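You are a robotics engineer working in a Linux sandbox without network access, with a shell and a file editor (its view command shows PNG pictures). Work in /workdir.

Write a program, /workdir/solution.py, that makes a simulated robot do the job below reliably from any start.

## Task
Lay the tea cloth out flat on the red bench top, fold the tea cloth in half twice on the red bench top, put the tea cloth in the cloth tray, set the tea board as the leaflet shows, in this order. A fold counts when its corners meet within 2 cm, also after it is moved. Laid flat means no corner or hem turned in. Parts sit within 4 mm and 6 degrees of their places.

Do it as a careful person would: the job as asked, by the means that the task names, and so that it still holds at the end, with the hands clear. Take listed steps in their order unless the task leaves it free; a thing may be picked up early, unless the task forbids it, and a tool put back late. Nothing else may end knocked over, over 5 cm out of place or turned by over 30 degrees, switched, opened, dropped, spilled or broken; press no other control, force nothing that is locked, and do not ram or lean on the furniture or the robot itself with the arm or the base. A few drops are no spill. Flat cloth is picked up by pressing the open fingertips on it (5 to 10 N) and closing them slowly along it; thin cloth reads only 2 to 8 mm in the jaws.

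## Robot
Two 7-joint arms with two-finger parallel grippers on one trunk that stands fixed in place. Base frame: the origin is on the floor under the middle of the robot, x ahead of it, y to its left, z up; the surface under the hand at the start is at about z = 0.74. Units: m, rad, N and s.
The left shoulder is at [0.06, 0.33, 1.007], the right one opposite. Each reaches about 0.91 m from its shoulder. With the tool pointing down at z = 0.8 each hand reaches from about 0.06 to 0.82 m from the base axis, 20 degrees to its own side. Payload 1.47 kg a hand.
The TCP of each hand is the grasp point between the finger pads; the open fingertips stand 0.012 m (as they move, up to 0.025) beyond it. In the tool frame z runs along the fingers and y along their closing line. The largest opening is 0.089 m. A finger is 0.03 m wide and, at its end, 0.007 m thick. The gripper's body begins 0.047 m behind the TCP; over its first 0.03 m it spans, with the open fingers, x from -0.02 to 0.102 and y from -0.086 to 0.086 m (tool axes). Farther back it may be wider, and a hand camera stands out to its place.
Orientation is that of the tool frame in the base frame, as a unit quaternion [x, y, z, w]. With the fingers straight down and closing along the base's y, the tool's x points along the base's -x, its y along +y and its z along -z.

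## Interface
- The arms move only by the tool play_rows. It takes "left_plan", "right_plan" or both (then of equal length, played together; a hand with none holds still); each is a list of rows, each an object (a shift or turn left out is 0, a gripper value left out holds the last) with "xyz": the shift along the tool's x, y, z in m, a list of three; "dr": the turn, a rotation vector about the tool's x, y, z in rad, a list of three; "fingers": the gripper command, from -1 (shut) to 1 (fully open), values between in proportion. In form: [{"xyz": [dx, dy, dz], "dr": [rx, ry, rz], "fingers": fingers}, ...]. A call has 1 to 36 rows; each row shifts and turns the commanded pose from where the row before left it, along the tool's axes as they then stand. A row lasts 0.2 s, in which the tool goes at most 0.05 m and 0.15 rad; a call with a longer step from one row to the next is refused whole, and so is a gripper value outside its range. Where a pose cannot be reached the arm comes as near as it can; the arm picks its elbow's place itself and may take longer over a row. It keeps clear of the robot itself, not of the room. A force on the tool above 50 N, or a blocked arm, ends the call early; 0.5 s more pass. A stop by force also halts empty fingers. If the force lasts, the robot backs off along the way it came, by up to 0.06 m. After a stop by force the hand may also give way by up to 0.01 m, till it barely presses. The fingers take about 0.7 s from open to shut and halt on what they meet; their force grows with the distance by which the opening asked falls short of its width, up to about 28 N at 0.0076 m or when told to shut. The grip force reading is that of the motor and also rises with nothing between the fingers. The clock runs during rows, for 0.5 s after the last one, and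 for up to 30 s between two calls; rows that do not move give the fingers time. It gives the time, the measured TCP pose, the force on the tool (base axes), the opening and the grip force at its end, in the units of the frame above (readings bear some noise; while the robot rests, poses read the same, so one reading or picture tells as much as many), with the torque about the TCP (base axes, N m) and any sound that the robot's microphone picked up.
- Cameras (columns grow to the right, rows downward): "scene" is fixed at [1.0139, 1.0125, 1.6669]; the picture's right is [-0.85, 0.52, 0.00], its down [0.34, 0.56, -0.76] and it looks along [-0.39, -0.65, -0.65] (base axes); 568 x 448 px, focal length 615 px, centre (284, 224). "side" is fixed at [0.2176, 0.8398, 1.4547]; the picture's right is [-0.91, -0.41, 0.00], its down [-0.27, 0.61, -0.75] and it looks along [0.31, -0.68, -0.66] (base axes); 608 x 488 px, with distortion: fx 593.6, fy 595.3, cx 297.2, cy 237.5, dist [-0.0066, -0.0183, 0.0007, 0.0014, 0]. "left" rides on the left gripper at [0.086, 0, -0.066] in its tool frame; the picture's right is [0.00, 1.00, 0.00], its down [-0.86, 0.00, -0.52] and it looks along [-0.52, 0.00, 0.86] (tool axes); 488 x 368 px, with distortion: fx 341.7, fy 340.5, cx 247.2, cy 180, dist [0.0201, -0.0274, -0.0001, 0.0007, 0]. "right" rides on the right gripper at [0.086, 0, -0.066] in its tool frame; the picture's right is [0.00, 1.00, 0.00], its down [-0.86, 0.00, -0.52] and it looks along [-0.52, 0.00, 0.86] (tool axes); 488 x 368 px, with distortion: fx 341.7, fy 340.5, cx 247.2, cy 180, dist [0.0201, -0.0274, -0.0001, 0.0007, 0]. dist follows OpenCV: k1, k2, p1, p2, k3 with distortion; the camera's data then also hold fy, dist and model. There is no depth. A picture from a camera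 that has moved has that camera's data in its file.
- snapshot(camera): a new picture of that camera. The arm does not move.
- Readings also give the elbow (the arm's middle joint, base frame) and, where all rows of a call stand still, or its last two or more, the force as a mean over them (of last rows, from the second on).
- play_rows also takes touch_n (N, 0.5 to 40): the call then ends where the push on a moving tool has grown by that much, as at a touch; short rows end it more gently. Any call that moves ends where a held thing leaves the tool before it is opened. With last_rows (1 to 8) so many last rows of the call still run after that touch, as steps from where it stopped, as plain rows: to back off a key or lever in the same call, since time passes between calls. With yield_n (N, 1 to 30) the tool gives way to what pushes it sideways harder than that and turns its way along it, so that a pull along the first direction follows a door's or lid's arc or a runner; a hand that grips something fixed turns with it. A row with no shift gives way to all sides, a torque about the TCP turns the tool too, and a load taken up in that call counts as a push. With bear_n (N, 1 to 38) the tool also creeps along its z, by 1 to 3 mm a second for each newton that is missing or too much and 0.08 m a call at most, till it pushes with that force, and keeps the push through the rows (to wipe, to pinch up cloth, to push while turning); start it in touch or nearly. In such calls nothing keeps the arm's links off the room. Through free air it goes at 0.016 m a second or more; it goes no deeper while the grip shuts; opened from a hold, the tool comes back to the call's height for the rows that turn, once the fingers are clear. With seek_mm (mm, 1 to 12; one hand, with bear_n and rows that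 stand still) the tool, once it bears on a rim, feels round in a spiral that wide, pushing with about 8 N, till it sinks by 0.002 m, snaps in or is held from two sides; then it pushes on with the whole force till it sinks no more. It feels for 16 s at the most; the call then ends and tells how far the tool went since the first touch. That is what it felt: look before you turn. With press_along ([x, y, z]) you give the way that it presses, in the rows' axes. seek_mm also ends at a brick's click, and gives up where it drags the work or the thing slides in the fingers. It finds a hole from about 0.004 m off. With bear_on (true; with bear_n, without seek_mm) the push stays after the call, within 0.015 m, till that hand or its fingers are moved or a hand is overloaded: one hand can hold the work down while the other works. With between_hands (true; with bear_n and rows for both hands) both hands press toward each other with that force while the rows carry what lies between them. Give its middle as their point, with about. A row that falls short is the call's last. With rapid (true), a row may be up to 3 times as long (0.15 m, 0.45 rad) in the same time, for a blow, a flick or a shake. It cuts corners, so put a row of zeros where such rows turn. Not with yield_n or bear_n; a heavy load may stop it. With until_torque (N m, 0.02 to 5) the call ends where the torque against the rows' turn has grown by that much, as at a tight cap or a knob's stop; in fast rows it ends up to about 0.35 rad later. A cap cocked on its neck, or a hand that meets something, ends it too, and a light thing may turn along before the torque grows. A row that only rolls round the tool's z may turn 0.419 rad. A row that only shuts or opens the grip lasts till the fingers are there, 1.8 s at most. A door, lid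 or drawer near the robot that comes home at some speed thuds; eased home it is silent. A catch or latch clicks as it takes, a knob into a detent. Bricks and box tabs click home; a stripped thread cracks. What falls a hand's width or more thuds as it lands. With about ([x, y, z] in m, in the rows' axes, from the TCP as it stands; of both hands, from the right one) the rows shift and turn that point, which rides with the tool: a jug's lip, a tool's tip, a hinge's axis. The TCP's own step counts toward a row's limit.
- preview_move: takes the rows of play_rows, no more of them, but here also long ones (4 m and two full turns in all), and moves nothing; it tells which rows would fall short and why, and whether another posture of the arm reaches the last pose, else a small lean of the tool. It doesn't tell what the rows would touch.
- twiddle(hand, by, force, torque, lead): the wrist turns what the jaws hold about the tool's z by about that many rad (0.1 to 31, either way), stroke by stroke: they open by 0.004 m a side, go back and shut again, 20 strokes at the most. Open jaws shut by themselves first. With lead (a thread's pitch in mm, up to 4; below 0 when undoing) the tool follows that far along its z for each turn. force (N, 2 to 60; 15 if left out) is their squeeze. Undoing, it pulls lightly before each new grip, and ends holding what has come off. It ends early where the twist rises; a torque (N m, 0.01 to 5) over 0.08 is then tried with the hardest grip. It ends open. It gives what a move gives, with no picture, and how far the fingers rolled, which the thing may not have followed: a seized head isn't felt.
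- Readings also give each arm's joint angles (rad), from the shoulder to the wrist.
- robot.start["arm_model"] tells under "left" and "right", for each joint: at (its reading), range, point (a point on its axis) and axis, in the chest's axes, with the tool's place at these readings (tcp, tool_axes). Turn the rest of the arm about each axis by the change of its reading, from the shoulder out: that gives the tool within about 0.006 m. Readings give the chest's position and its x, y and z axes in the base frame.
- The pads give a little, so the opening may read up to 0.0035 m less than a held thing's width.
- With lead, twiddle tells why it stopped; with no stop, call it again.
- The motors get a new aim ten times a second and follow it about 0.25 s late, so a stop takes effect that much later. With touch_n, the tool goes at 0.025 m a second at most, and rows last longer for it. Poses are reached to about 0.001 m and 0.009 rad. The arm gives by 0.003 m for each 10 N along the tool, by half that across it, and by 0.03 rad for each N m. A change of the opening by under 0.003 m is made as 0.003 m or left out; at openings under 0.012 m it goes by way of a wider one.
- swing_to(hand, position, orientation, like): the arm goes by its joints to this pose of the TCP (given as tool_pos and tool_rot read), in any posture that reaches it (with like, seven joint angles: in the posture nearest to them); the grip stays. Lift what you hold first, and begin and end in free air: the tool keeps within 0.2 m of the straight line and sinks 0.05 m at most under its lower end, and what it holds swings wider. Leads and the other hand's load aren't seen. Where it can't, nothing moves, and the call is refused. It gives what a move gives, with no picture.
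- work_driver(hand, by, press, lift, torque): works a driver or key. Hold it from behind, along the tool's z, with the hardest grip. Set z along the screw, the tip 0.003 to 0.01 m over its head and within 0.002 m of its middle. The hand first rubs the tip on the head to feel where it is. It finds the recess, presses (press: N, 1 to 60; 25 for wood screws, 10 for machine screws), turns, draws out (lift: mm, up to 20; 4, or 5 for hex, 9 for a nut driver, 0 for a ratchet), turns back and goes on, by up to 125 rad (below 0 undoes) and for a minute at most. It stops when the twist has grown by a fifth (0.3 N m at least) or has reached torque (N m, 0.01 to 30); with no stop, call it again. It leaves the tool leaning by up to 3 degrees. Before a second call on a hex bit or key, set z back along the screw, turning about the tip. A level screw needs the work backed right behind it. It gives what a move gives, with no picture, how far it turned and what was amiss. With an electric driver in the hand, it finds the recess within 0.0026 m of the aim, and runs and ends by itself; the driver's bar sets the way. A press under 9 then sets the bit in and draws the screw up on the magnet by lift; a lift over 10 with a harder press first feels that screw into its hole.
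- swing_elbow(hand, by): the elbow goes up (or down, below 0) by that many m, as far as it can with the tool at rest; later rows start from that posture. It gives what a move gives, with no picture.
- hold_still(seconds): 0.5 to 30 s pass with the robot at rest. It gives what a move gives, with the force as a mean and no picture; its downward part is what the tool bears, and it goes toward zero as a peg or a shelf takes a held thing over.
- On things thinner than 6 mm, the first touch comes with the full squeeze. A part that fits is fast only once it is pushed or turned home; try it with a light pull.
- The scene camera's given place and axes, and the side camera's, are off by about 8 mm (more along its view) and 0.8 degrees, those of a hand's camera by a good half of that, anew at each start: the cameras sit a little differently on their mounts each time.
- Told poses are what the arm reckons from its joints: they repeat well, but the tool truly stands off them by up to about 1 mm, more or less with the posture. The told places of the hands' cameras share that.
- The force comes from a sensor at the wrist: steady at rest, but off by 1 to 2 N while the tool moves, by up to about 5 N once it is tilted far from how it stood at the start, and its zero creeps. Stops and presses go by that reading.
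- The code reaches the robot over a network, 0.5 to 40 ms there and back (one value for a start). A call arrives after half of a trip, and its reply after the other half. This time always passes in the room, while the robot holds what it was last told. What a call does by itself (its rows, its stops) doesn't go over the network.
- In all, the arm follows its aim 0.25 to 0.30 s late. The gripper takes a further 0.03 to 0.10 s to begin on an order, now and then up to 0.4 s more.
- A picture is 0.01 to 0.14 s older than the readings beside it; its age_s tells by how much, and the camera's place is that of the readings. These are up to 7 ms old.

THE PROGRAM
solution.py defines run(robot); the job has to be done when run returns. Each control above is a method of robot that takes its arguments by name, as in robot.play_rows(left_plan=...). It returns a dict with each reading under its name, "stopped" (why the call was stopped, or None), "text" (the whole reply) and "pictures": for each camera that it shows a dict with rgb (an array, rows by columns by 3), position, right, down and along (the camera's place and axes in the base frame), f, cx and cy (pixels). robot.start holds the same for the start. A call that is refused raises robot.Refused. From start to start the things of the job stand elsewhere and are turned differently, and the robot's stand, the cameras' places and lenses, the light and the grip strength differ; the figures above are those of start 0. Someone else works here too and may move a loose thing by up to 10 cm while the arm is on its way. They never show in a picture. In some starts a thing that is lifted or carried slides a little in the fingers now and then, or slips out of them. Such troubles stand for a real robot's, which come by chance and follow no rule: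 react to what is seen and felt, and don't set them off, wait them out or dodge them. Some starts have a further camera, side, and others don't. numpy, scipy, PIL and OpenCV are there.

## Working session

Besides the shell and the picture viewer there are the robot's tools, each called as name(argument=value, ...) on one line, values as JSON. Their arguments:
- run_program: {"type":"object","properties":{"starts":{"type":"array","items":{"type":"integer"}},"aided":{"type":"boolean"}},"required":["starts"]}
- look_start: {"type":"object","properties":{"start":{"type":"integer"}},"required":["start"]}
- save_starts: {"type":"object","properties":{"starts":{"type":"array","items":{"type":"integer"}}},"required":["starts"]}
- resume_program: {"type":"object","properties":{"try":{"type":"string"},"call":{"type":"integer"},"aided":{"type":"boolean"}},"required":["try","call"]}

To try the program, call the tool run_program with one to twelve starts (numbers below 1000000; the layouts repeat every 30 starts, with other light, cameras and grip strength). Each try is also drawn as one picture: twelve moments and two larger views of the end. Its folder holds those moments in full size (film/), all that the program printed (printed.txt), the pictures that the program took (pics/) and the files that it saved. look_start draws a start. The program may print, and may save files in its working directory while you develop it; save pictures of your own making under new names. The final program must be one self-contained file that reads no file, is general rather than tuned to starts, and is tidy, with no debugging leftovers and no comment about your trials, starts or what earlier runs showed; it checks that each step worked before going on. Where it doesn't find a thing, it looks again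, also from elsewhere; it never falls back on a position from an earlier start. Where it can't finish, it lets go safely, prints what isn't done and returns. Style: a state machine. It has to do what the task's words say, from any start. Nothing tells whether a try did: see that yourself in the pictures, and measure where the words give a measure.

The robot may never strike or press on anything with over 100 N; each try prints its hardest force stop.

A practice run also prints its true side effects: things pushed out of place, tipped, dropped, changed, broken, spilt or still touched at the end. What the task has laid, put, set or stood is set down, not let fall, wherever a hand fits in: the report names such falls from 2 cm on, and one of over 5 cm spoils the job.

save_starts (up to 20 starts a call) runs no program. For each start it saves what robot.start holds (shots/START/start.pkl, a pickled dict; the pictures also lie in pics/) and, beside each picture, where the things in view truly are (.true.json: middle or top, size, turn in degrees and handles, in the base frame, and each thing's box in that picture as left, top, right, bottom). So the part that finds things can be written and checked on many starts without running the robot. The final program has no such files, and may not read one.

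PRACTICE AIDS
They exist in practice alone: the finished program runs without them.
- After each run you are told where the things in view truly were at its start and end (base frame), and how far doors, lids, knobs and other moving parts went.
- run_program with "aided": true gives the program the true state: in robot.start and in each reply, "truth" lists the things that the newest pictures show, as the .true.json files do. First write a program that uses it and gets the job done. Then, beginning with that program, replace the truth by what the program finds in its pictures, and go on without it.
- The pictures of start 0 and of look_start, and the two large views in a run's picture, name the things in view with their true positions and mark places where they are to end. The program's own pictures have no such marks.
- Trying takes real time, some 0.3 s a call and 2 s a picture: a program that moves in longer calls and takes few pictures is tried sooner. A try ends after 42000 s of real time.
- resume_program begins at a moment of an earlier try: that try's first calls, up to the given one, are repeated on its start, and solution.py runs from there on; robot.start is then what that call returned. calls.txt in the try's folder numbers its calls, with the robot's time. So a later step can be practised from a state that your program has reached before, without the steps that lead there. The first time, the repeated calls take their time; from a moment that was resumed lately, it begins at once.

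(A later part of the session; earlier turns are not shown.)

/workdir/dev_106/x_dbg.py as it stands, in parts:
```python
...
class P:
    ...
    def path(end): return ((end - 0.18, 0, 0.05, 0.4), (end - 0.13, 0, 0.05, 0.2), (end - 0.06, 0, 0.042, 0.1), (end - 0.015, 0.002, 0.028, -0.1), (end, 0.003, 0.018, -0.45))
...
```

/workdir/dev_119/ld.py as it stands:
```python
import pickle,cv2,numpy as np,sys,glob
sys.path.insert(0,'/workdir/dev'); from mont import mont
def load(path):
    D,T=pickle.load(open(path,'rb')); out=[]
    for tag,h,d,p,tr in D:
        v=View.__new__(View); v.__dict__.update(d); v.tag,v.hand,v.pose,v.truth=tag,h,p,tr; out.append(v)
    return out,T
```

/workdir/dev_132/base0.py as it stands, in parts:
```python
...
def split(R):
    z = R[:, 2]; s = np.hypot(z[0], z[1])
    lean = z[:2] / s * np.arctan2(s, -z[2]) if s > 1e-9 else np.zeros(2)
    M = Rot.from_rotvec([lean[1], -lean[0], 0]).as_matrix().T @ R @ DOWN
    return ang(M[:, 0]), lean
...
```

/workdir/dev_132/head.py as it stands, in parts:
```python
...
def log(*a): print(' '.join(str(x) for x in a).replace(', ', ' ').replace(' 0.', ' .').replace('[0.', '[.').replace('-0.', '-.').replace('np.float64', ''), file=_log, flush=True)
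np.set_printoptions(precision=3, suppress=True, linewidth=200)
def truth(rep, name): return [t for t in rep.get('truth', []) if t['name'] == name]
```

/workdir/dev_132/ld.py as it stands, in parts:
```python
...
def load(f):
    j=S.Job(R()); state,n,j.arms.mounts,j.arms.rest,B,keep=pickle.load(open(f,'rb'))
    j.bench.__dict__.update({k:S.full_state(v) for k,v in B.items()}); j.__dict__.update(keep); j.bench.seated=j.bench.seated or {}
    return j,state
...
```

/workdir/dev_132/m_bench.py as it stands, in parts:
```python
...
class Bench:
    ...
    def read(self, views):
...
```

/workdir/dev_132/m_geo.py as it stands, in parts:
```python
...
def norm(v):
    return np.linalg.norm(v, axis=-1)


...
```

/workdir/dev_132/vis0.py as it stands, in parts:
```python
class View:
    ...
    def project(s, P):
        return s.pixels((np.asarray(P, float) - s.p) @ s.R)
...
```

```bash
cd /workdir; cat dev/x_dbg.py; cat dev/folds.py; cat dev/sq.sh
```

```text
NAME = {'tasting cup': 'cup', 'brewing pot': 'pot', 'tea strainer': 'strainer', 'pot lid': 'lid', 'leaf caddy': 'caddy'}
def dbg(f, *args): return f(*args)
def save_o(im):
    save_o.n += 1; cv2.imwrite('o%02d.png' % save_o.n, im)
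save_o.n = 0
def cl(a):
    t = truth(a.shot, 'tea cloth')
    if t: log('   cloth', np.array(t[0]['own_corners']).tolist(), 'open', t[0]['lies_open'], 'top', t[0]['top_z'])
    return np.array(t[0]['own_corners']) if t else None
def st(a, tag, hs=HANDS):
    l = a.last
    log('  ', tag, *[f"| {h[0]} {a.tip(h)} w{l[h+'_width']}" for h in hs], (l['stopped'] or '')[:20])
def scene(a):
    a.shot = a.robot.snapshot(camera='scene'); return cl(a)
def true_part(a, kind, at):
    T = [t for t in a.shot.get('truth', []) if NAME.get(t['name']) == kind.name]
    return min(T, key=lambda t: norm(np.array(t['centre'][:2]) - at)) if T else None
def part_error(a, part, tag, fresh=False):
    if fresh: save_o(a.view('left' if a.pose('left')[2] < 1 else 'right').rgb[..., ::-1])
    t = true_part(a, part.kind, part.at)
    if not fresh and (not t or norm(part.at - t['centre'][:2]) < 0.002): return
    log(' ', part.kind.name, part.at, tag, t and (np.round(1000 * (part.at - t['centre'][:2]), 1), t['tilt'], t['foot_top_z']), 't', a.last['time'])
def held_error(a, part, at):
    v = a.view('left'); t = true_part(a, part.kind, at); save_o(v.rgb[..., ::-1])
    pickle.dump((v.__dict__, part.kind.name, at, a.pose('left'), a.shot.get('truth')), open('held%02d.pkl' % save_o.n, 'wb'))
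    log('   held', t and (np.round(1000 * (t['centre'][:2] - at), 1), t['tilt'], t['foot_top_z']), 'q', np.round(a.last['left_joint angles'], 1))
def show_sight(self, v, s, G):
    a = self.arms; t = truth(a.shot, 'tea cloth'); C = np.array(t[0]['own_corners']) if t else None
    pickle.dump((v.__dict__, G.low, t), open('sight%02d.pkl' % (save_o.n + 1), 'wb'))
    im = v.plan(G, BENCH_Z + 0.002)[0][::-1, ::-1, ::-1].copy()
    def px(p): return tuple(np.round(np.array(G.shape) - 1 - (p[:2] - G.low) / G.cell).astype(int)[::-1].tolist())
    for k in s.corners:
        for e, l in k.hems: cv2.line(im, px(k.at), px(k.at + e * l), (0, 255, 0) if k.skew < 0.22 else (255, 128, 0), 1)
    if C is not None:
        for k, q in enumerate(C): cv2.circle(im, px(q), 4, (0, 255, 255), 1); cv2.putText(im, str(k), px(q + 0.005), 0, 0.5, (0, 255, 255), 1)
        t = truth(a.shot, 'tea cloth')[0]
        cv2.putText(im, 'open %.2f top %.3f A %.2f' % (t['lies_open'], t['top_z'], s.area / .295 ** 2), (5, 390), 0, 0.6, (0, 255, 255), 1)
    mm = lambda x: np.round(1000 * np.asarray(x)).astype(int)
    save_o(im); log('  o%d' % save_o.n, 'sides', mm(s.sides), 'area %.3f' % (s.area / .295 ** 2), 'cuts', mm(s.cuts), 'dent', mm(s.dent()), 'true', C is not None and (t['lies_open'], mm(norm(C - np.roll(C, 1, 0))), mm(norm(C[:2] - C[2:]))))
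    if C is not None and norm(C - C[0]).max() < 0.08: spread(a, '     ')
def pick_pairs(self, sight, pairs, skip):
    t = truth(self.arms.shot, 'tea cloth') if hasattr(self.arms, 'shot') else None
    if not t: return pairs
    C = np.array(t[0]['own_corners'])[:, :2]
    log('pairs', skip, [['%d/%d' % (np.argmin(norm(C - c)), 1000 * norm(C - c).min()) for c in p] for p in pairs])
    return pairs
def stow_depth(d): return d
def fold_path(path, length): return path
def variant():
    f = '/workdir/dev/variant.txt'; n = int(open(f).read())
    if 'runs' in os.getcwd(): open(f, 'w').write(str(n + 1))
    log('variant', n); return n
def spread(a, tag=''):
    t = truth(a.shot, 'tea cloth')
    if not t: return log(tag, 'not seen')
    C = np.array(t[0]['own_corners']); D = C[:, None] - C[None]
    log(tag, 'max2d %.0f max3d %.0f' % (1000 * norm(D[..., :2]).max(), 1000 * norm(D).max()), np.round(1000 * (C - [*C.mean(0)[:2], .74])).astype(int).tolist(), 'top', t[0]['top_z'])
def side_shot(a, h, tag=''):
    v = a.view(h); spread(a, tag); save_o(cv2.resize(v.rgb[:300, 60:428, ::-1], (400, 326)))
def top_shot(a, h, p, tag='', d=0.3):
    a.move({h: view_pose(above(p, 0), d, PI, hand=h)}, width=OPEN); v = a.view(h); spread(a, tag)
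    G = Grid(np.asarray(p) - 0.13, np.asarray(p) + 0.13, 0.0008); im = v.plan(G, BENCH_Z + 0.005)[0][::-1, ::-1, ::-1].copy()
    for t in truth(a.shot, 'tea cloth'):
        for k, q in enumerate(np.array(t['own_corners'])):
            q = v.ground(v.project(q), BENCH_Z + 0.005); px = tuple(np.round(np.array(G.shape) - 1 - (q[:2] - G.low) / G.cell).astype(int)[::-1].tolist())
            cv2.circle(im, px, 2, (0, 255, 255), -1); cv2.putText(im, str(k), (px[0] + 3, px[1] - 3), 0, 0.4, (0, 255, 255), 1)
    save_o(im); return v
def scene_spread(a, tag):
    a.shot = a.robot.snapshot(camera='scene'); spread(a, tag)
def trouble_log(job, e):
    a = job.arms; log('TROUBLE', e, a.pose('left')[:3], a.pose('right')[:3], 'call', a.robot.n)
    if not isinstance(e, Trouble):
        import traceback; log(traceback.format_exc()[-700:])
def save_board(P, v):
    pickle.dump((v.__dict__, tuple(P.bench.board), P.arms.shot.get('truth')), open('board%02d.pkl' % len(P.bench.seated), 'wb'))
class Counted:
    """Counts the calls, so that the log names resume points."""
    def __init__(self, robot): self.robot, self.start, self.Refused, self.n = robot, robot.start, robot.Refused, 0
    def __getattr__(self, name):
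        def call(**k):
            self.n += 1
            r = getattr(self.robot, name)(**k)
            if 'right_elbow' in r and r['right_elbow'][1] < -0.47: log('ELBOW', self.n, np.array(r['right_elbow']), np.array(r['right_joint angles'][:3]), np.array(r['right_tool_pos']))
            return r
        return call
def flat_state(x):
    if isinstance(x, Part): return ('Part', x.kind.name, x.at, x.base)
    if isinstance(x, Box): return ('Box',) + tuple(x)
    if isinstance(x, list): return [flat_state(y) for y in x]
    if isinstance(x, dict): return {SEATS.index(k): flat_state(y) for k, y in x.items()}
    return x
def full_state(x):
    if isinstance(x, list): return [full_state(y) for y in x]
    if isinstance(x, dict): return {SEATS[k]: full_state(y) for k, y in x.items()}
    if isinstance(x, tuple) and not isinstance(x[0], str): return x
    if isinstance(x, tuple) and x[0] == 'Part': return Part([k for k in KINDS if k.name == x[1]][0], *x[2:])
    if isinstance(x, tuple) and x[0] == 'Box': return Box(*x[1:])
    return x
def enter(job, state):
    import time
    a = job.arms; log('>', state, 'call', a.robot.n, 't', a.last['time'], 'wall', int(time.time() - enter.t0))
    keep = {k: v for k, v in job.__dict__.items() if isinstance(v, (str, int, float, np.ndarray, dict))}
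    pickle.dump((state, a.robot.n, a.mounts, a.rest, {k: flat_state(v) for k, v in job.bench.__dict__.items() if k != 'arms'}, keep), open('state%.1f.pkl' % a.last['time'], 'wb'))
    if job.done >= globals().get('STOP_DONE', 9) or state in STOP_AT or a.last['time'] - enter.__dict__.setdefault('s0', a.last['time']) > CAP: raise SystemExit
import time, glob
enter.t0 = time.time(); log('clock', time.strftime('%H:%M:%S'))
def restore(job, state):
    t = job.arms.last['time']
    if t < 1: return state
    F = sorted(glob.glob('/workdir/runs/*_start%d/state*.pkl' % START), key=lambda f: (round(abs(float(f.split('state')[-1][:-4]) - t), 1), f))
    state, job.arms.robot.n, job.arms.mounts, job.arms.rest, B, keep = pickle.load(open(F[0], 'rb')); log('restored', F[0], t)
    job.bench.__dict__.update({k: full_state(v) for k, v in B.items()}); job.__dict__.update(keep); job.tries = Counter(take_up=1); job.lately = Counter(); job.bench.seated = job.bench.seated or {}; job.bench.__dict__.setdefault('track', job.bench.tow_track(job.bench.fold + [-0.129, 0.074], 0, 1))
    global STOP_AT; STOP_AT = RESUMED_STOP; globals().get('on_resume', id)(job)
    return RESUME.get(state, state)
def run(robot):
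    try: Job(Counted(robot)).work()
    except SystemExit: pass
    except Exception:
        import traceback; log(traceback.format_exc()[-900:])
def stow_profile(to_go, h, l): return h, l
def stow_moves(self, poses, to_go): self.arms.move({'left': poses[1:]}, step=0.02)
def right_shot(a, p, tag, yaw=1.0, d=0.3):
    a.move({'right': view_pose(above(p, 0.01), d, yaw, -0.45, 'right')}, width=OPEN); v = a.view('right'); spread(a, tag)
    c = v.project(above(p, 0.01)).astype(int).clip([130, 100], [358, 268]); save_o(cv2.resize(v.rgb[c[1] - 100:c[1] + 100, c[0] - 130:c[0] + 130, ::-1], (520, 400), interpolation=cv2.INTER_CUBIC))
def tow_sides(b): return range(4)

def stroke_force(f): return f
import sys,glob,re,numpy as np
def arr(l): return np.array([[float(v) for v in g.split()] for g in re.findall(r'\[([-\d ]+)\]',l)])
A=[]
for p in sys.argv[1:]:
  for d in sorted(glob.glob('/workdir/runs/%s_*'%p)):
    s=open(d+'/log.txt').read()
    for m in re.finditer(r'chord (\S+) tip to far end (\S+) length (\S+)\n(flat.*)\n(?:[^h].*\n)*?(held max.*)\n(?:.*\n){0,4}?\s+o\d+ sides (\[.*?\]).*\n(\s+max2d.*)\n',s):
        F,H,E=[arr(m.group(k)) for k in (4,5,7)]
        lo=np.argsort(-F[:,1]); b=lo[:2][np.argmin(F[lo[:2],2])]; two=[k for k in lo[:2] if k!=b][0]; o=[b,two,(b+2)%4,(two+2)%4]
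        f=lambda X,z=0:' '.join(('%3d,%3d'%(x[0],x[1]))+(',%2d'%x[2] if z else '')+'|' for x in (X[o]-X[two]*[1,1,0])[[0,2,3]])
        print(d[-12:].replace('_start','.'),m.group(1),m.group(2),m.group(3),'flat',f(F)[9:],'held',f(H,1)[12:],'end',f(E,1),m.group(6),int(np.linalg.norm(E[:,None]-E[None],axis=-1).max()))
        A.append((E[o]-E[two])[[0,2,3],:2])
print(np.round(np.median(A,0),1).tolist(),np.round(np.std(A,0),1).tolist())
#!/bin/bash
bash /workdir/dev/seq.sh $1 | sed 's/\[o\([0-9]*\) 0\?\([.0-9]*\)\]/\1:\2/g; s/ b b.*/ b../; s/ *\[.*far [.0-9]* / /'
```

```bash
cd /workdir; python3 dev/folds.py 132; ls runs | sed 's/_.*//' | uniq | tail -20 | tr '\n' ' '; python3 dev/folds.py 119 120 121 122 123 124 125 126 127
```

```text
132.402 .047 .245 .293 flat  45,-239|  11,-266| held  28, -9,34|  11,-22,53| end   5,  0, 1|   2,  7, 2|  -4, -4, 4| [153 149 147 146] 12
132.403 .059 .256 .305 flat  -7,-280| -10,-287| held   3,-18,38|   1,-16,42| end   1,  0, 1|   3, -1, 8|  -1, -6, 9| [147 148 146 146] 10
132.404 .057 .257 .305 flat  -8,-285|  -3,-287| held   2,-15,43|  18,-57,62| end   3,  0, 1|   0,  2, 4|  -3,-10, 6| [148 148 145 147] 12
132.405 .063 .266 .294 flat  -8,-281| -13,-283| held   1,-21,31|  -5,-22,29| end   1,  2, 1|   2, -8,16|  -8,-19,10| [151 151 146 147] 24
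132.406 .057 .256 .308 flat  -4,-280|  -6,-284| held  12, -9,34|   5,-14,47| end   1, -5, 2|   8,  0, 4|   4,  1, 6| [146 148 147 146] 8
132.407 .053 .255 .306 flat   1,-281|   1,-285| held   8,-11,37|   4,-15,46| end   0, -5, 1|   3, -4, 4|  -1, -4, 6| [146 147 148 147] 5
132.408 .055 .246 .303 flat -13,-276|  -7,-282| held   6, -8,40|   2,-18,46| end  -2,  4, 1|   5,  6, 9|   5,  1,11| [147 147 144 147] 12
132.409 .058 .255 .307 flat   3,-284|  -2,-290| held   5,-34,52|  -1,-36,59| end   0, -1, 1|   4, -1,18|  -4, -6,16| [148 149 145 145] 17
132.410 .053 .257 .306 flat   3,-280|   3,-283| held   5,-13,41|   2,-19,50| end   1, -2, 1|   0,  0, 4|  -4, -3, 6| [147 146 146 148] 7
132.411 .053 .251 .307 flat  10,-283|   4,-287| held  10,-16,50|   2,-23,56| end   3,  3, 1|   3,  2, 8|  -2, -1,10| [147 148 146 145] 11
132.412 .052 .253 .306 flat   5,-282|   7,-287| held   8,-10,36|   4,-23,53| end   4, -1, 1|   3, -3, 4|   1, -1, 8| [144 148 145 144] 7
132.413 .062 .271 .298 flat  -9,-285| -13,-286| held   2,-11,28|  -6,-15,28| end   4, -1, 1|  -1, -5, 4| -10,-15, 6| [155 146 142 147] 20
[[1.0, -0.5], [3.0, -0.5], [-2.5, -4.0]] [[2.0, 2.6], [2.3, 4.2], [4.2, 6.0]]
113 114 115 116 117 118 119 120 121 122 123 124 125 126 127 128 129 130 131 132 122.343 .053 .254 .302 flat   9,-261|   4,-280| held   7,-15,41|   1,-23,50| end   1, -1, 1|   3, -2, 4|  -3, -9, 5| [147 145 144 149] 9
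123.346 .059 .259 .306 flat  -8,-277| -14,-281| held   3,-10,38|  -5,-17,50| end  10,-10, 9|   3, -3,16|  -5, -3,20| [148 146 145 150] 19
123.348 .061 .267 .301 flat -11,-275| -21,-290| held  12,-15,27|  -8,-29,29| end  -2,  0, 1|   7, -9, 6|  -9,-22, 9| [154 147 147 149] 24
123.349 .056 .254 .299 flat   7,-274|  -2,-272| held  10,-17,50|   1,-39,56| end   1,  1, 1|   0,  0, 4|  -8,-12, 7| [151 146 145 146] 16
123.350 .055 .259 .304 flat  -3,-283|  -4,-284| held   2,-17,44|  -1,-20,43| end   2, -2, 1|  -1, -4, 4|  -3,-10, 5| [147 146 143 150] 10
123.351 .061 .255 .304 flat  -3,-285|  -8,-287| held   1,-22,45|  -7,-26,47| end   3,  0, 1|  -3, -8, 8|  -8,-11, 9| [153 147 146 146] 17
123.352 .056 .255 .305 flat  -6,-281|  -6,-283| held   1,-14,43|  -2,-24,47| end   2,  3, 1|   1,  0, 8|  -2,-10,16| [147 145 145 147] 20
123.353 .062 .258 .303 flat  -8,-282| -13,-286| held   2,-18,36|  -4,-22,39| end   1, -1, 1|  -1, -8, 5|  -7,-13, 5| [147 145 147 150] 14
123.361 .058 .255 .305 flat  -3,-282|   4,-288| held  -4,-16,45|  -2,-22,48| end   2,  1, 1|  -7, -2, 4|  -8,-10, 7| [153 146 145 145] 16
123.365 .053 .257 .309 flat  -2,-287|  -4,-285| held   2,-16,45|  -2,-23,42| end   5,  0, 1|  -1,  0, 4|  -5,-10, 7| [146 144 146 151] 15
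123.371 .051 .246 .309 flat   1,-284|   2,-284| held  -8,-17,54|  -6,-19,54| end   1,  0, 1|  -6,  7, 7|  -6,  2, 9| [152 151 146 147] 11
124.377 .054 .245 .305 flat  -4,-277|   3,-282| held  14, -1,42|  10,-30,62| end   1,  0, 1|   8, 13, 2|   4,  6, 6| [152 148 148 149] 15
124.378 .054 .255 .302 flat   6,-278|  -2,-271| held  10,-28,51|   1,-28,49| end   0,  3, 1|  10, -1,17|  -5,-14, 8| [147 148 145 146] 21
124.384 .049 .264 .302 flat   5,-292|  -1,-292| held  -4,-30,41|  -6,-30,36| end   5,  1, 1|  -4, -5,13|  -7,-17, 9| [156 150 147 145] 23
124.385 .057 .256 .305 flat  -5,-277|  -3,-284| held  20,-10,22|   7,-28,54| end   6, -1, 1|   5, -7, 5|   4, -8, 6| [146 147 146 145] 9
124.386 .055 .255 .302 flat  -1,-277|  -2,-279| held   5,-12,43|   2,-14,41| end   5, -1, 1|   1, -1, 5|  -3, -6, 5| [146 146 146 147] 10
124.387 .054 .254 .302 flat   5,-279|   4,-284| held   7,-10,41|   3,-19,52| end   4, -2, 1|   6,  0, 5|   2, -2, 7| [145 145 146 144] 6
124.388 .062 .255 .303 flat -10,-280| -13,-282| held   8,-13,40|   1,-17,47| end   4, -1, 1|   5, -1, 5|   0, -5, 6| [146 147 145 144] 7
124.389 .054 .254 .304 flat   4,-279|   2,-282| held  12, -9,41|   6,-22,53| end   5, -1, 1|   6,  2, 4|   3, -2, 6| [148 149 145 144] 6
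124.390 .057 .262 .307 flat   2,-283| -13,-293| held  10,-38,38|  -7,-39,41| end  -1, -4, 2|  12,-15,23|  -4,-22,26| [149 152 142 146] 32
124.397 .055 .256 .309 flat  -3,-284|  -7,-284| held   6,-14,42|   1,-20,42| end  -1,  1, 1|   2,  3, 4|  -3, -6, 9| [147 147 147 147] 11
124.397 .053 .257 .307 flat   4,-288|   6,-284| held   2,-24,48|   5,-29,45| end   2,  2, 3|  -1, -4,13|   3,-13,15| [146 146 147 144] 19
[[2.0, 0.0], [1.5, -1.5], [-3.5, -10.0]] [[2.7, 2.6], [4.9, 5.6], [4.1, 6.7]]
```

```bash
cd /workdir; cat > dev/folds2.py <<'E'
import sys,glob,re,numpy as np
np.set_printoptions(precision=2,suppress=True,linewidth=150)
def arr(l): return np.array([[float(v) for v in g.split()] for g in re.findall(r'\[([-\d ]+)\]',l)])
X=[];Y=[];ES=[]
for p in sys.argv[1:]:
  for d in sorted(glob.glob('/workdir/runs/%s_*'%p)):
    s=open(d+'/log.txt').read()
    for m in re.finditer(r'chord (\S+) tip to far end (\S+) length (\S+)\n(flat.*)\n(?:[^h].*\n)*?(held max.*)\n(?:.*\n){0,4}?\s+o\d+ sides (\[.*?\]).*\n(\s+max2d.*)\n',s):
        F,H,E=[arr(m.group(k)) for k in (4,5,7)]
        lo=np.argsort(-F[:,1]); b=lo[:2][np.argmin(F[lo[:2],2])]; two=[k for k in lo[:2] if k!=b][0]; o=[b,two,(b+2)%4,(two+2)%4]
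        E=E[o]; ES.append(E); X.append([1,1000*float(m.group(1))-56,1000*float(m.group(2))-255,1000*float(m.group(3))-304]); Y.append((E[2:].mean(0)-E[:2].mean(0)))
X=np.array(X);Y=np.array(Y);ES=np.array(ES)
for cols in ([0],[0,2],[0,1,2],[0,1,2,3]):
    c=np.linalg.lstsq(X[:,cols],Y,rcond=None)[0]; r=Y-X[:,cols]@c
    E2=ES.copy(); E2[:,2:,:2]-=(X[:,cols]@c)[:,None,:2]
    print(cols,c.T.tolist() and c.T,r.std(0)); print(np.sort(np.linalg.norm(E2[:,:,None]-E2[:,None],axis=-1).max((1,2))).astype(int))
print(np.sort(np.linalg.norm(ES[:,:,None]-ES[:,None],axis=-1).max((1,2))).astype(int))
E
python3 dev/folds2.py 122 123 124 132; grep -h -A12 "in tray" runs/132_*/log.txt | grep max2d
```

```text
[0] [[-1.43]
 [-4.35]
 [ 5.71]] [3.91 5.73 4.24]
[ 6  7  7  7  7  7  8  8  8  9  9  9 10 11 11 12 12 12 12 13 14 14 14 16 16 17 18 19 19 20 20 20 21 29]
[0, 2] [[-1.24 -0.22]
 [-3.67 -0.77]
 [ 5.55  0.18]] [3.72 3.75 4.11]
[ 6  6  7  7  7  7  7  7  8  8  9  9 10 11 11 11 11 12 12 12 13 13 13 14 14 14 15 16 17 18 20 21 21 26]
[0, 1, 2] [[-1.17  0.13 -0.26]
 [-3.69 -0.03 -0.76]
 [ 5.55  0.    0.18]] [3.7  3.75 4.11]
[ 6  6  7  7  7  7  7  7  8  8  9  9 10 11 11 11 11 12 12 12 13 13 13 13 14 15 15 16 17 18 20 21 22 26]
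[0, 1, 2, 3] [[-1.18  0.13 -0.24  0.16]
 [-3.69 -0.02 -0.73  0.22]
 [ 5.54  0.01  0.21  0.2 ]] [3.65 3.67 4.05]
[ 6  6  6  7  7  7  7  8  8  8  9  9 10 11 11 11 11 12 12 12 13 13 13 13 14 15 16 16 17 18 20 21 21 26]
[ 5  6  6  7  7  7  8  9  9 10 10 10 11 11 11 12 12 12 14 15 15 16 16 17 17 19 19 20 20 21 23 24 24 32]
      max2d 10 max3d 10 [[1 -1 7] [-3 4 9] [-2 -6 10] [4 1 6]] top .769
      max2d 7 max3d 10 [[-2 1 8] [-1 2 13] [4 -3 14] [-1 1 6]] top .76
      max2d 12 max3d 12 [[-4 -1 9] [8 -2 11] [-1 2 6] [-2 1 8]] top .764
      max2d 14 max3d 15 [[-1 -5 9] [-1 4 9] [-2 6 10] [4 -7 6]] top .769
      max2d 4 max3d 4 [[-1 2 8] [1 0 9] [-1 -2 10] [0 -1 6]] top .763
      max2d 14 max3d 15 [[-4 6 13] [1 6 14] [0 -7 6] [3 -6 7]] top .766
      max2d 10 max3d 20 [[-3 2 8] [-2 0 6] [3 -6 23] [1 4 25]] top .765
      max2d 7 max3d 8 [[0 2 8] [0 1 10] [-1 -5 11] [2 0 6]] top .762
      max2d 5 max3d 9 [[-1 -1 10] [-1 0 13] [0 -3 14] [0 2 6]] top .77
      max2d 16 max3d 17 [[-1 -5 8] [1 -4 9] [-1 11 13] [1 -3 6]] top .772
      max2d 8 max3d 8 [[-1 -2 8] [0 -3 9] [-1 5 11] [1 -1 6]] top .763
```

```bash
cd /workdir; grep -n -A14 "^held max" runs/132_start409/log.txt | cut -c1-170 | head -50; grep -n -A4 "^held max" runs/124_start390/log.txt runs/123_start346/log.txt  runs/124_start378/log.txt runs/132_start405/log.txt| cut -c1-150 | grep " o[0-9]"; cat dev/pics.sh
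```

```text
208:held max2d 36 max3d 67 [[-1 18 3] [-1 16 1] [-2 -18 59] [4 -16 52]] top .799
209-  o27 sides [148 149 145 145] area .252 cuts [8 3 4 3] dent 2 true (0.26 array([16  2 16 10]) array([15 17]))
210-      max2d 9 max3d 17 [[0 2 3] [0 1 1] [-4 -4 16] [4 1 18]] top .758
211-notch .012
212-> stow call 581 t 1217.9 wall 1781
213-  o28 sides [148 149 145 146] area .253 cuts [8 2 3 2] dent 2 true (0.26 array([16  2 16 10]) array([15 17]))
214-      max2d 9 max3d 17 [[0 2 3] [0 1 1] [-4 -4 16] [4 1 18]] top .758
215-   shut | l [ .457 -.034  .743] w0.0076 
216-   edge | l [ .456 -.033  .754] w0.0076 
217-   in tray | l [.757 .702 .758] w0.0064 
218-> judge_tray call 598 t 1260.8 wall 1918
219-  o29 sides [149 152 145 146] area .256 cuts [10  1  3  2] dent 2 true (0.26 array([18  3 19 10]) array([18 20]))
220-      max2d 10 max3d 20 [[-3 2 8] [-2 0 6] [3 -6 23] [1 4 25]] top .765
221-straighten left [-1.815 -.319  1.028] [.42  .58  1.079]
222-notch .014
runs/124_start390/log.txt-426-  o60 sides [149 152 142 146] area .254 cuts [4 1 3 7] dent 1 true (0.26 array([ 4 28 18 30]) array([32 27]))
runs/123_start346/log.txt-95-  o13 sides [148 146 145 150] area .254 cuts [1 1 2 5] dent 1 true (0.27 array([16  4  9 20]) array([ 7 12]))
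runs/124_start378/log.txt-195-  o24 sides [147 148 145 146] area .251 cuts [6 3 4 2] dent 1 true (0.27 array([22 19  7 14]) array([15 19]))
runs/132_start405/log.txt-136-  o16 sides [151 151 146 147] area .259 cuts [12  2  3  3] dent 1 true (0.27 array([16 25  3 16]) array([21 18]))
#!/bin/bash
# pics.sh cols scale RUN:first-last ... : montage of o*.png
cd /workdir; python3 - "$@" <<'Q'
import sys,glob,os,numpy as np; sys.path.insert(0,'/workdir/dev'); from mont import mont
cols=int(sys.argv[1]); F=[];L=[]
for a in sys.argv[3:]:
    r,n=a.split(':'); p,s=r.split('.'); d=glob.glob('runs/%s_start%s*'%(p,s))[0]; N=[]
    for x in n.split(','):
        x=[int(y) for y in x.split('-')]; N+=range(x[0],x[-1]+1)
    for k in N:
        f=d+'/o%02d.png'%k
        if os.path.exists(f): F.append(f); L.append('%s o%d'%(s,k))
mont(F,'view/a.png',cols,float(sys.argv[2]),L)
Q
```

```bash
cd /workdir; cat dev/topc.py | head -40; ls runs/132_start409/pics | wc -l; ls runs/132_start409/pics | awk -F_ '$1>545 && $1<605'; ls runs/132_start409/film; cat dev/ld.py
```

```text
import sys; sys.path.insert(0,'/workdir/dev')
exec(open('/workdir/dev/hems.py').read())
def stacks(pres):
  for pre in pres:
    for d in sorted(glob.glob('runs/%s_*'%pre)):
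      st=sorted(glob.glob(d+'/state*.pkl'),key=lambda f:float(f.split('state')[-1][:-4]))
      if not st: continue
      B=pickle.load(open(st[-1],'rb'))[4]; last=None
      for l in open(d+'/log.txt'):
        if l.startswith('>'): last=l.split()[1]
        m=re.match(r'\s+o(\d+) sides',l)
        if m and last in('fold','judge_tray') and os.path.exists(d+'/sight%02d.pkl'%int(m[1])):
            D,low,t=pickle.load(open(d+'/sight%02d.pkl'%int(m[1]),'rb'))
            if not t: continue
            C=np.array(t[0]['own_corners'])
            if norm(C-C[0]).max()>.08: continue
            v=View.__new__(View); v.__dict__.update(D); G=Grid(low,low+.6,.0015); tray=Box(*B['tray'][1:])
            lev=.013 if last=='judge_tray' else .008
            s=Sight(v,G,tray.distance(G.points())<.04,lev) if last=='judge_tray' else Sight(v,G,norm(G.points()-low-.3)<.17,lev)
            yield d,last,v,G,s,C,lev
if __name__=='__main__':
  out=[]
  for d,last,v,G,s,C,lev in stacks(sys.argv[1:]):
    i=np.argmin(norm(s.quad-C.mean(0)[:2])); c=s.quad[i]; e=[unit(s.quad[j%4]-c) for j in (i-1,i+1)]
    if across(e[0])@e[1]>0: e=e[::-1]
    A=np.mgrid[-.015:.085:.0005,-.015:.085:.0005]; P=c+A[0][...,None]*e[0]+A[1][...,None]*e[1]
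    px=v.project(np.concatenate([P,np.full(P.shape[:2]+(1,),BENCH_Z+lev)],-1)).astype(np.float32)
    im=cv2.remap(v.rgb[...,::-1].copy(),px[...,0],px[...,1],cv2.INTER_CUBIC)
    for n,q in enumerate(C[np.argsort(C[:,2])]):
        q=v.ground(v.project(q),BENCH_Z+lev)[:2]; ab=(np.linalg.solve(np.c_[e[0],e[1]],q-c)+.015)/.0005
        cv2.circle(im,(int(ab[1]),int(ab[0])),2,[(255,0,0),(0,255,0),(0,255,255),(0,0,255)][n],-1)
    cv2.putText(im,'%s.%s %s %d'%(d[5:8],d[-3:],last[0],1000*norm(C[:,None]-C).max()),(30,195),0,.5,(0,255,255),2); out.append(im)
  out+=[0*out[0]]*(-len(out)%9); cv2.imwrite('view/a.png',np.vstack([np.hstack(out[i:i+9]) for i in range(0,len(out),9)]))
232
560_left.json
560_left.png
585_left.json
585_left.png
602_left.json
602_left.png
00_0s.png
01_59s.png
02_102s.png
03_170s.png
04_283s.png
05_391s.png
06_601s.png
07_792s.png
08_979s.png
09_1205s.png
10_1407s.png
11_1668s.png
"""loads a saved state into a Job without a robot"""
import sys,pickle,os,glob; sys.path.insert(0,'/workdir')
import numpy as np,cv2
start=pickle.load(open('/workdir/shots/0/start.pkl','rb'))
import solution as S
class R:
    class Refused(Exception): pass
    start=start
def states(run): return sorted(glob.glob('/workdir/runs/%s/state*.pkl'%run),key=lambda f: float(f.split('state')[-1][:-4]))
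def load(f):
    j=S.Job(R()); state,n,j.arms.mounts,j.arms.rest,B,keep=pickle.load(open(f,'rb'))
    j.bench.__dict__.update({k:S.full_state(v) for k,v in B.items()}); j.__dict__.update(keep); j.bench.seated=j.bench.seated or {}
    return j,state
def draw(b,extra=None,k=2):
    C=S.MAP.points(); im=np.zeros(S.MAP.shape+(3,),np.uint8); im[b.top]=(60,60,120)
    im[b.top&(b.hindrance(C,False)>0)]=(90,90,170)
    if extra is not None: im[extra]=(60,140,60)
    im[b.clutter]=(200,200,200)
    for box,c in((b.board,(0,200,230)),(b.tray,(30,80,130)),(b.leaflet,(255,255,255))): im[box.distance(C)<0]=c
    for p in b.loose: im[S.norm(C-p.at)<p.kind.radius]=(200,200,0) if b.hindrance(p.at,False)==0 else (0,0,255)
    return cv2.resize(im[::-1,::-1][:,:360],None,fx=k,fy=k,interpolation=cv2.INTER_NEAREST)
def sight(run,k,j=None,level=.002):
    d,low,t=pickle.load(open('/workdir/runs/%s/sight%02d.pkl'%(run,k),'rb')); v=S.View.__new__(S.View); v.__dict__.update(d); G=S.Grid(low,low+.6,.0015)
    s=S.Sight(v,G,j.bench.open_cells(G) if j else np.ones(G.shape,bool),level); s.t=t[0] if t else None; s.v=v; s.G=G; return s
```

```bash
cd /workdir; cat > /tmp/v.py <<'E'
import sys; sys.path.insert(0,'/workdir/dev')
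from ld import *
out=[]
for run,ks in (('132_start409',(23,24,25,26,27,29)),('124_start390',(56,57,58,59,60,61)),('123_start346',(9,10,11,12,13,15)),('124_start378',(20,21,22,23,24,26)),('132_start405',(12,13,14,15,16,17))):
    row=[]
    for k in ks:
        f='runs/%s/sight%02d.pkl'%(run,k)
        if os.path.exists(f):
            d,low,t=pickle.load(open(f,'rb')); v=S.View.__new__(S.View); v.__dict__.update(d)
            C=np.array(t[0]['own_corners']); c=v.project(C.mean(0)).astype(int).clip(55,[432,312])
            im=cv2.resize(v.rgb[c[1]-55:c[1]+55,c[0]-55:c[0]+55,::-1],(270,270),interpolation=cv2.INTER_CUBIC)
            for q in C:
                p=(v.project(q)-c+55)*270/110; cv2.circle(im,(int(p[0]),int(p[1])),2,(0,255,255),-1)
        else:
            im=cv2.imread('runs/%s/o%02d.png'%(run,k)); im=np.zeros((270,270,3),np.uint8) if im is None else cv2.resize(im,(270,270))
        row.append(im)
    out.append(np.hstack(row))
cv2.imwrite('view/a.png',np.vstack(out))
E
python3 /tmp/v.py
```

```text
clock 05:38:25
```

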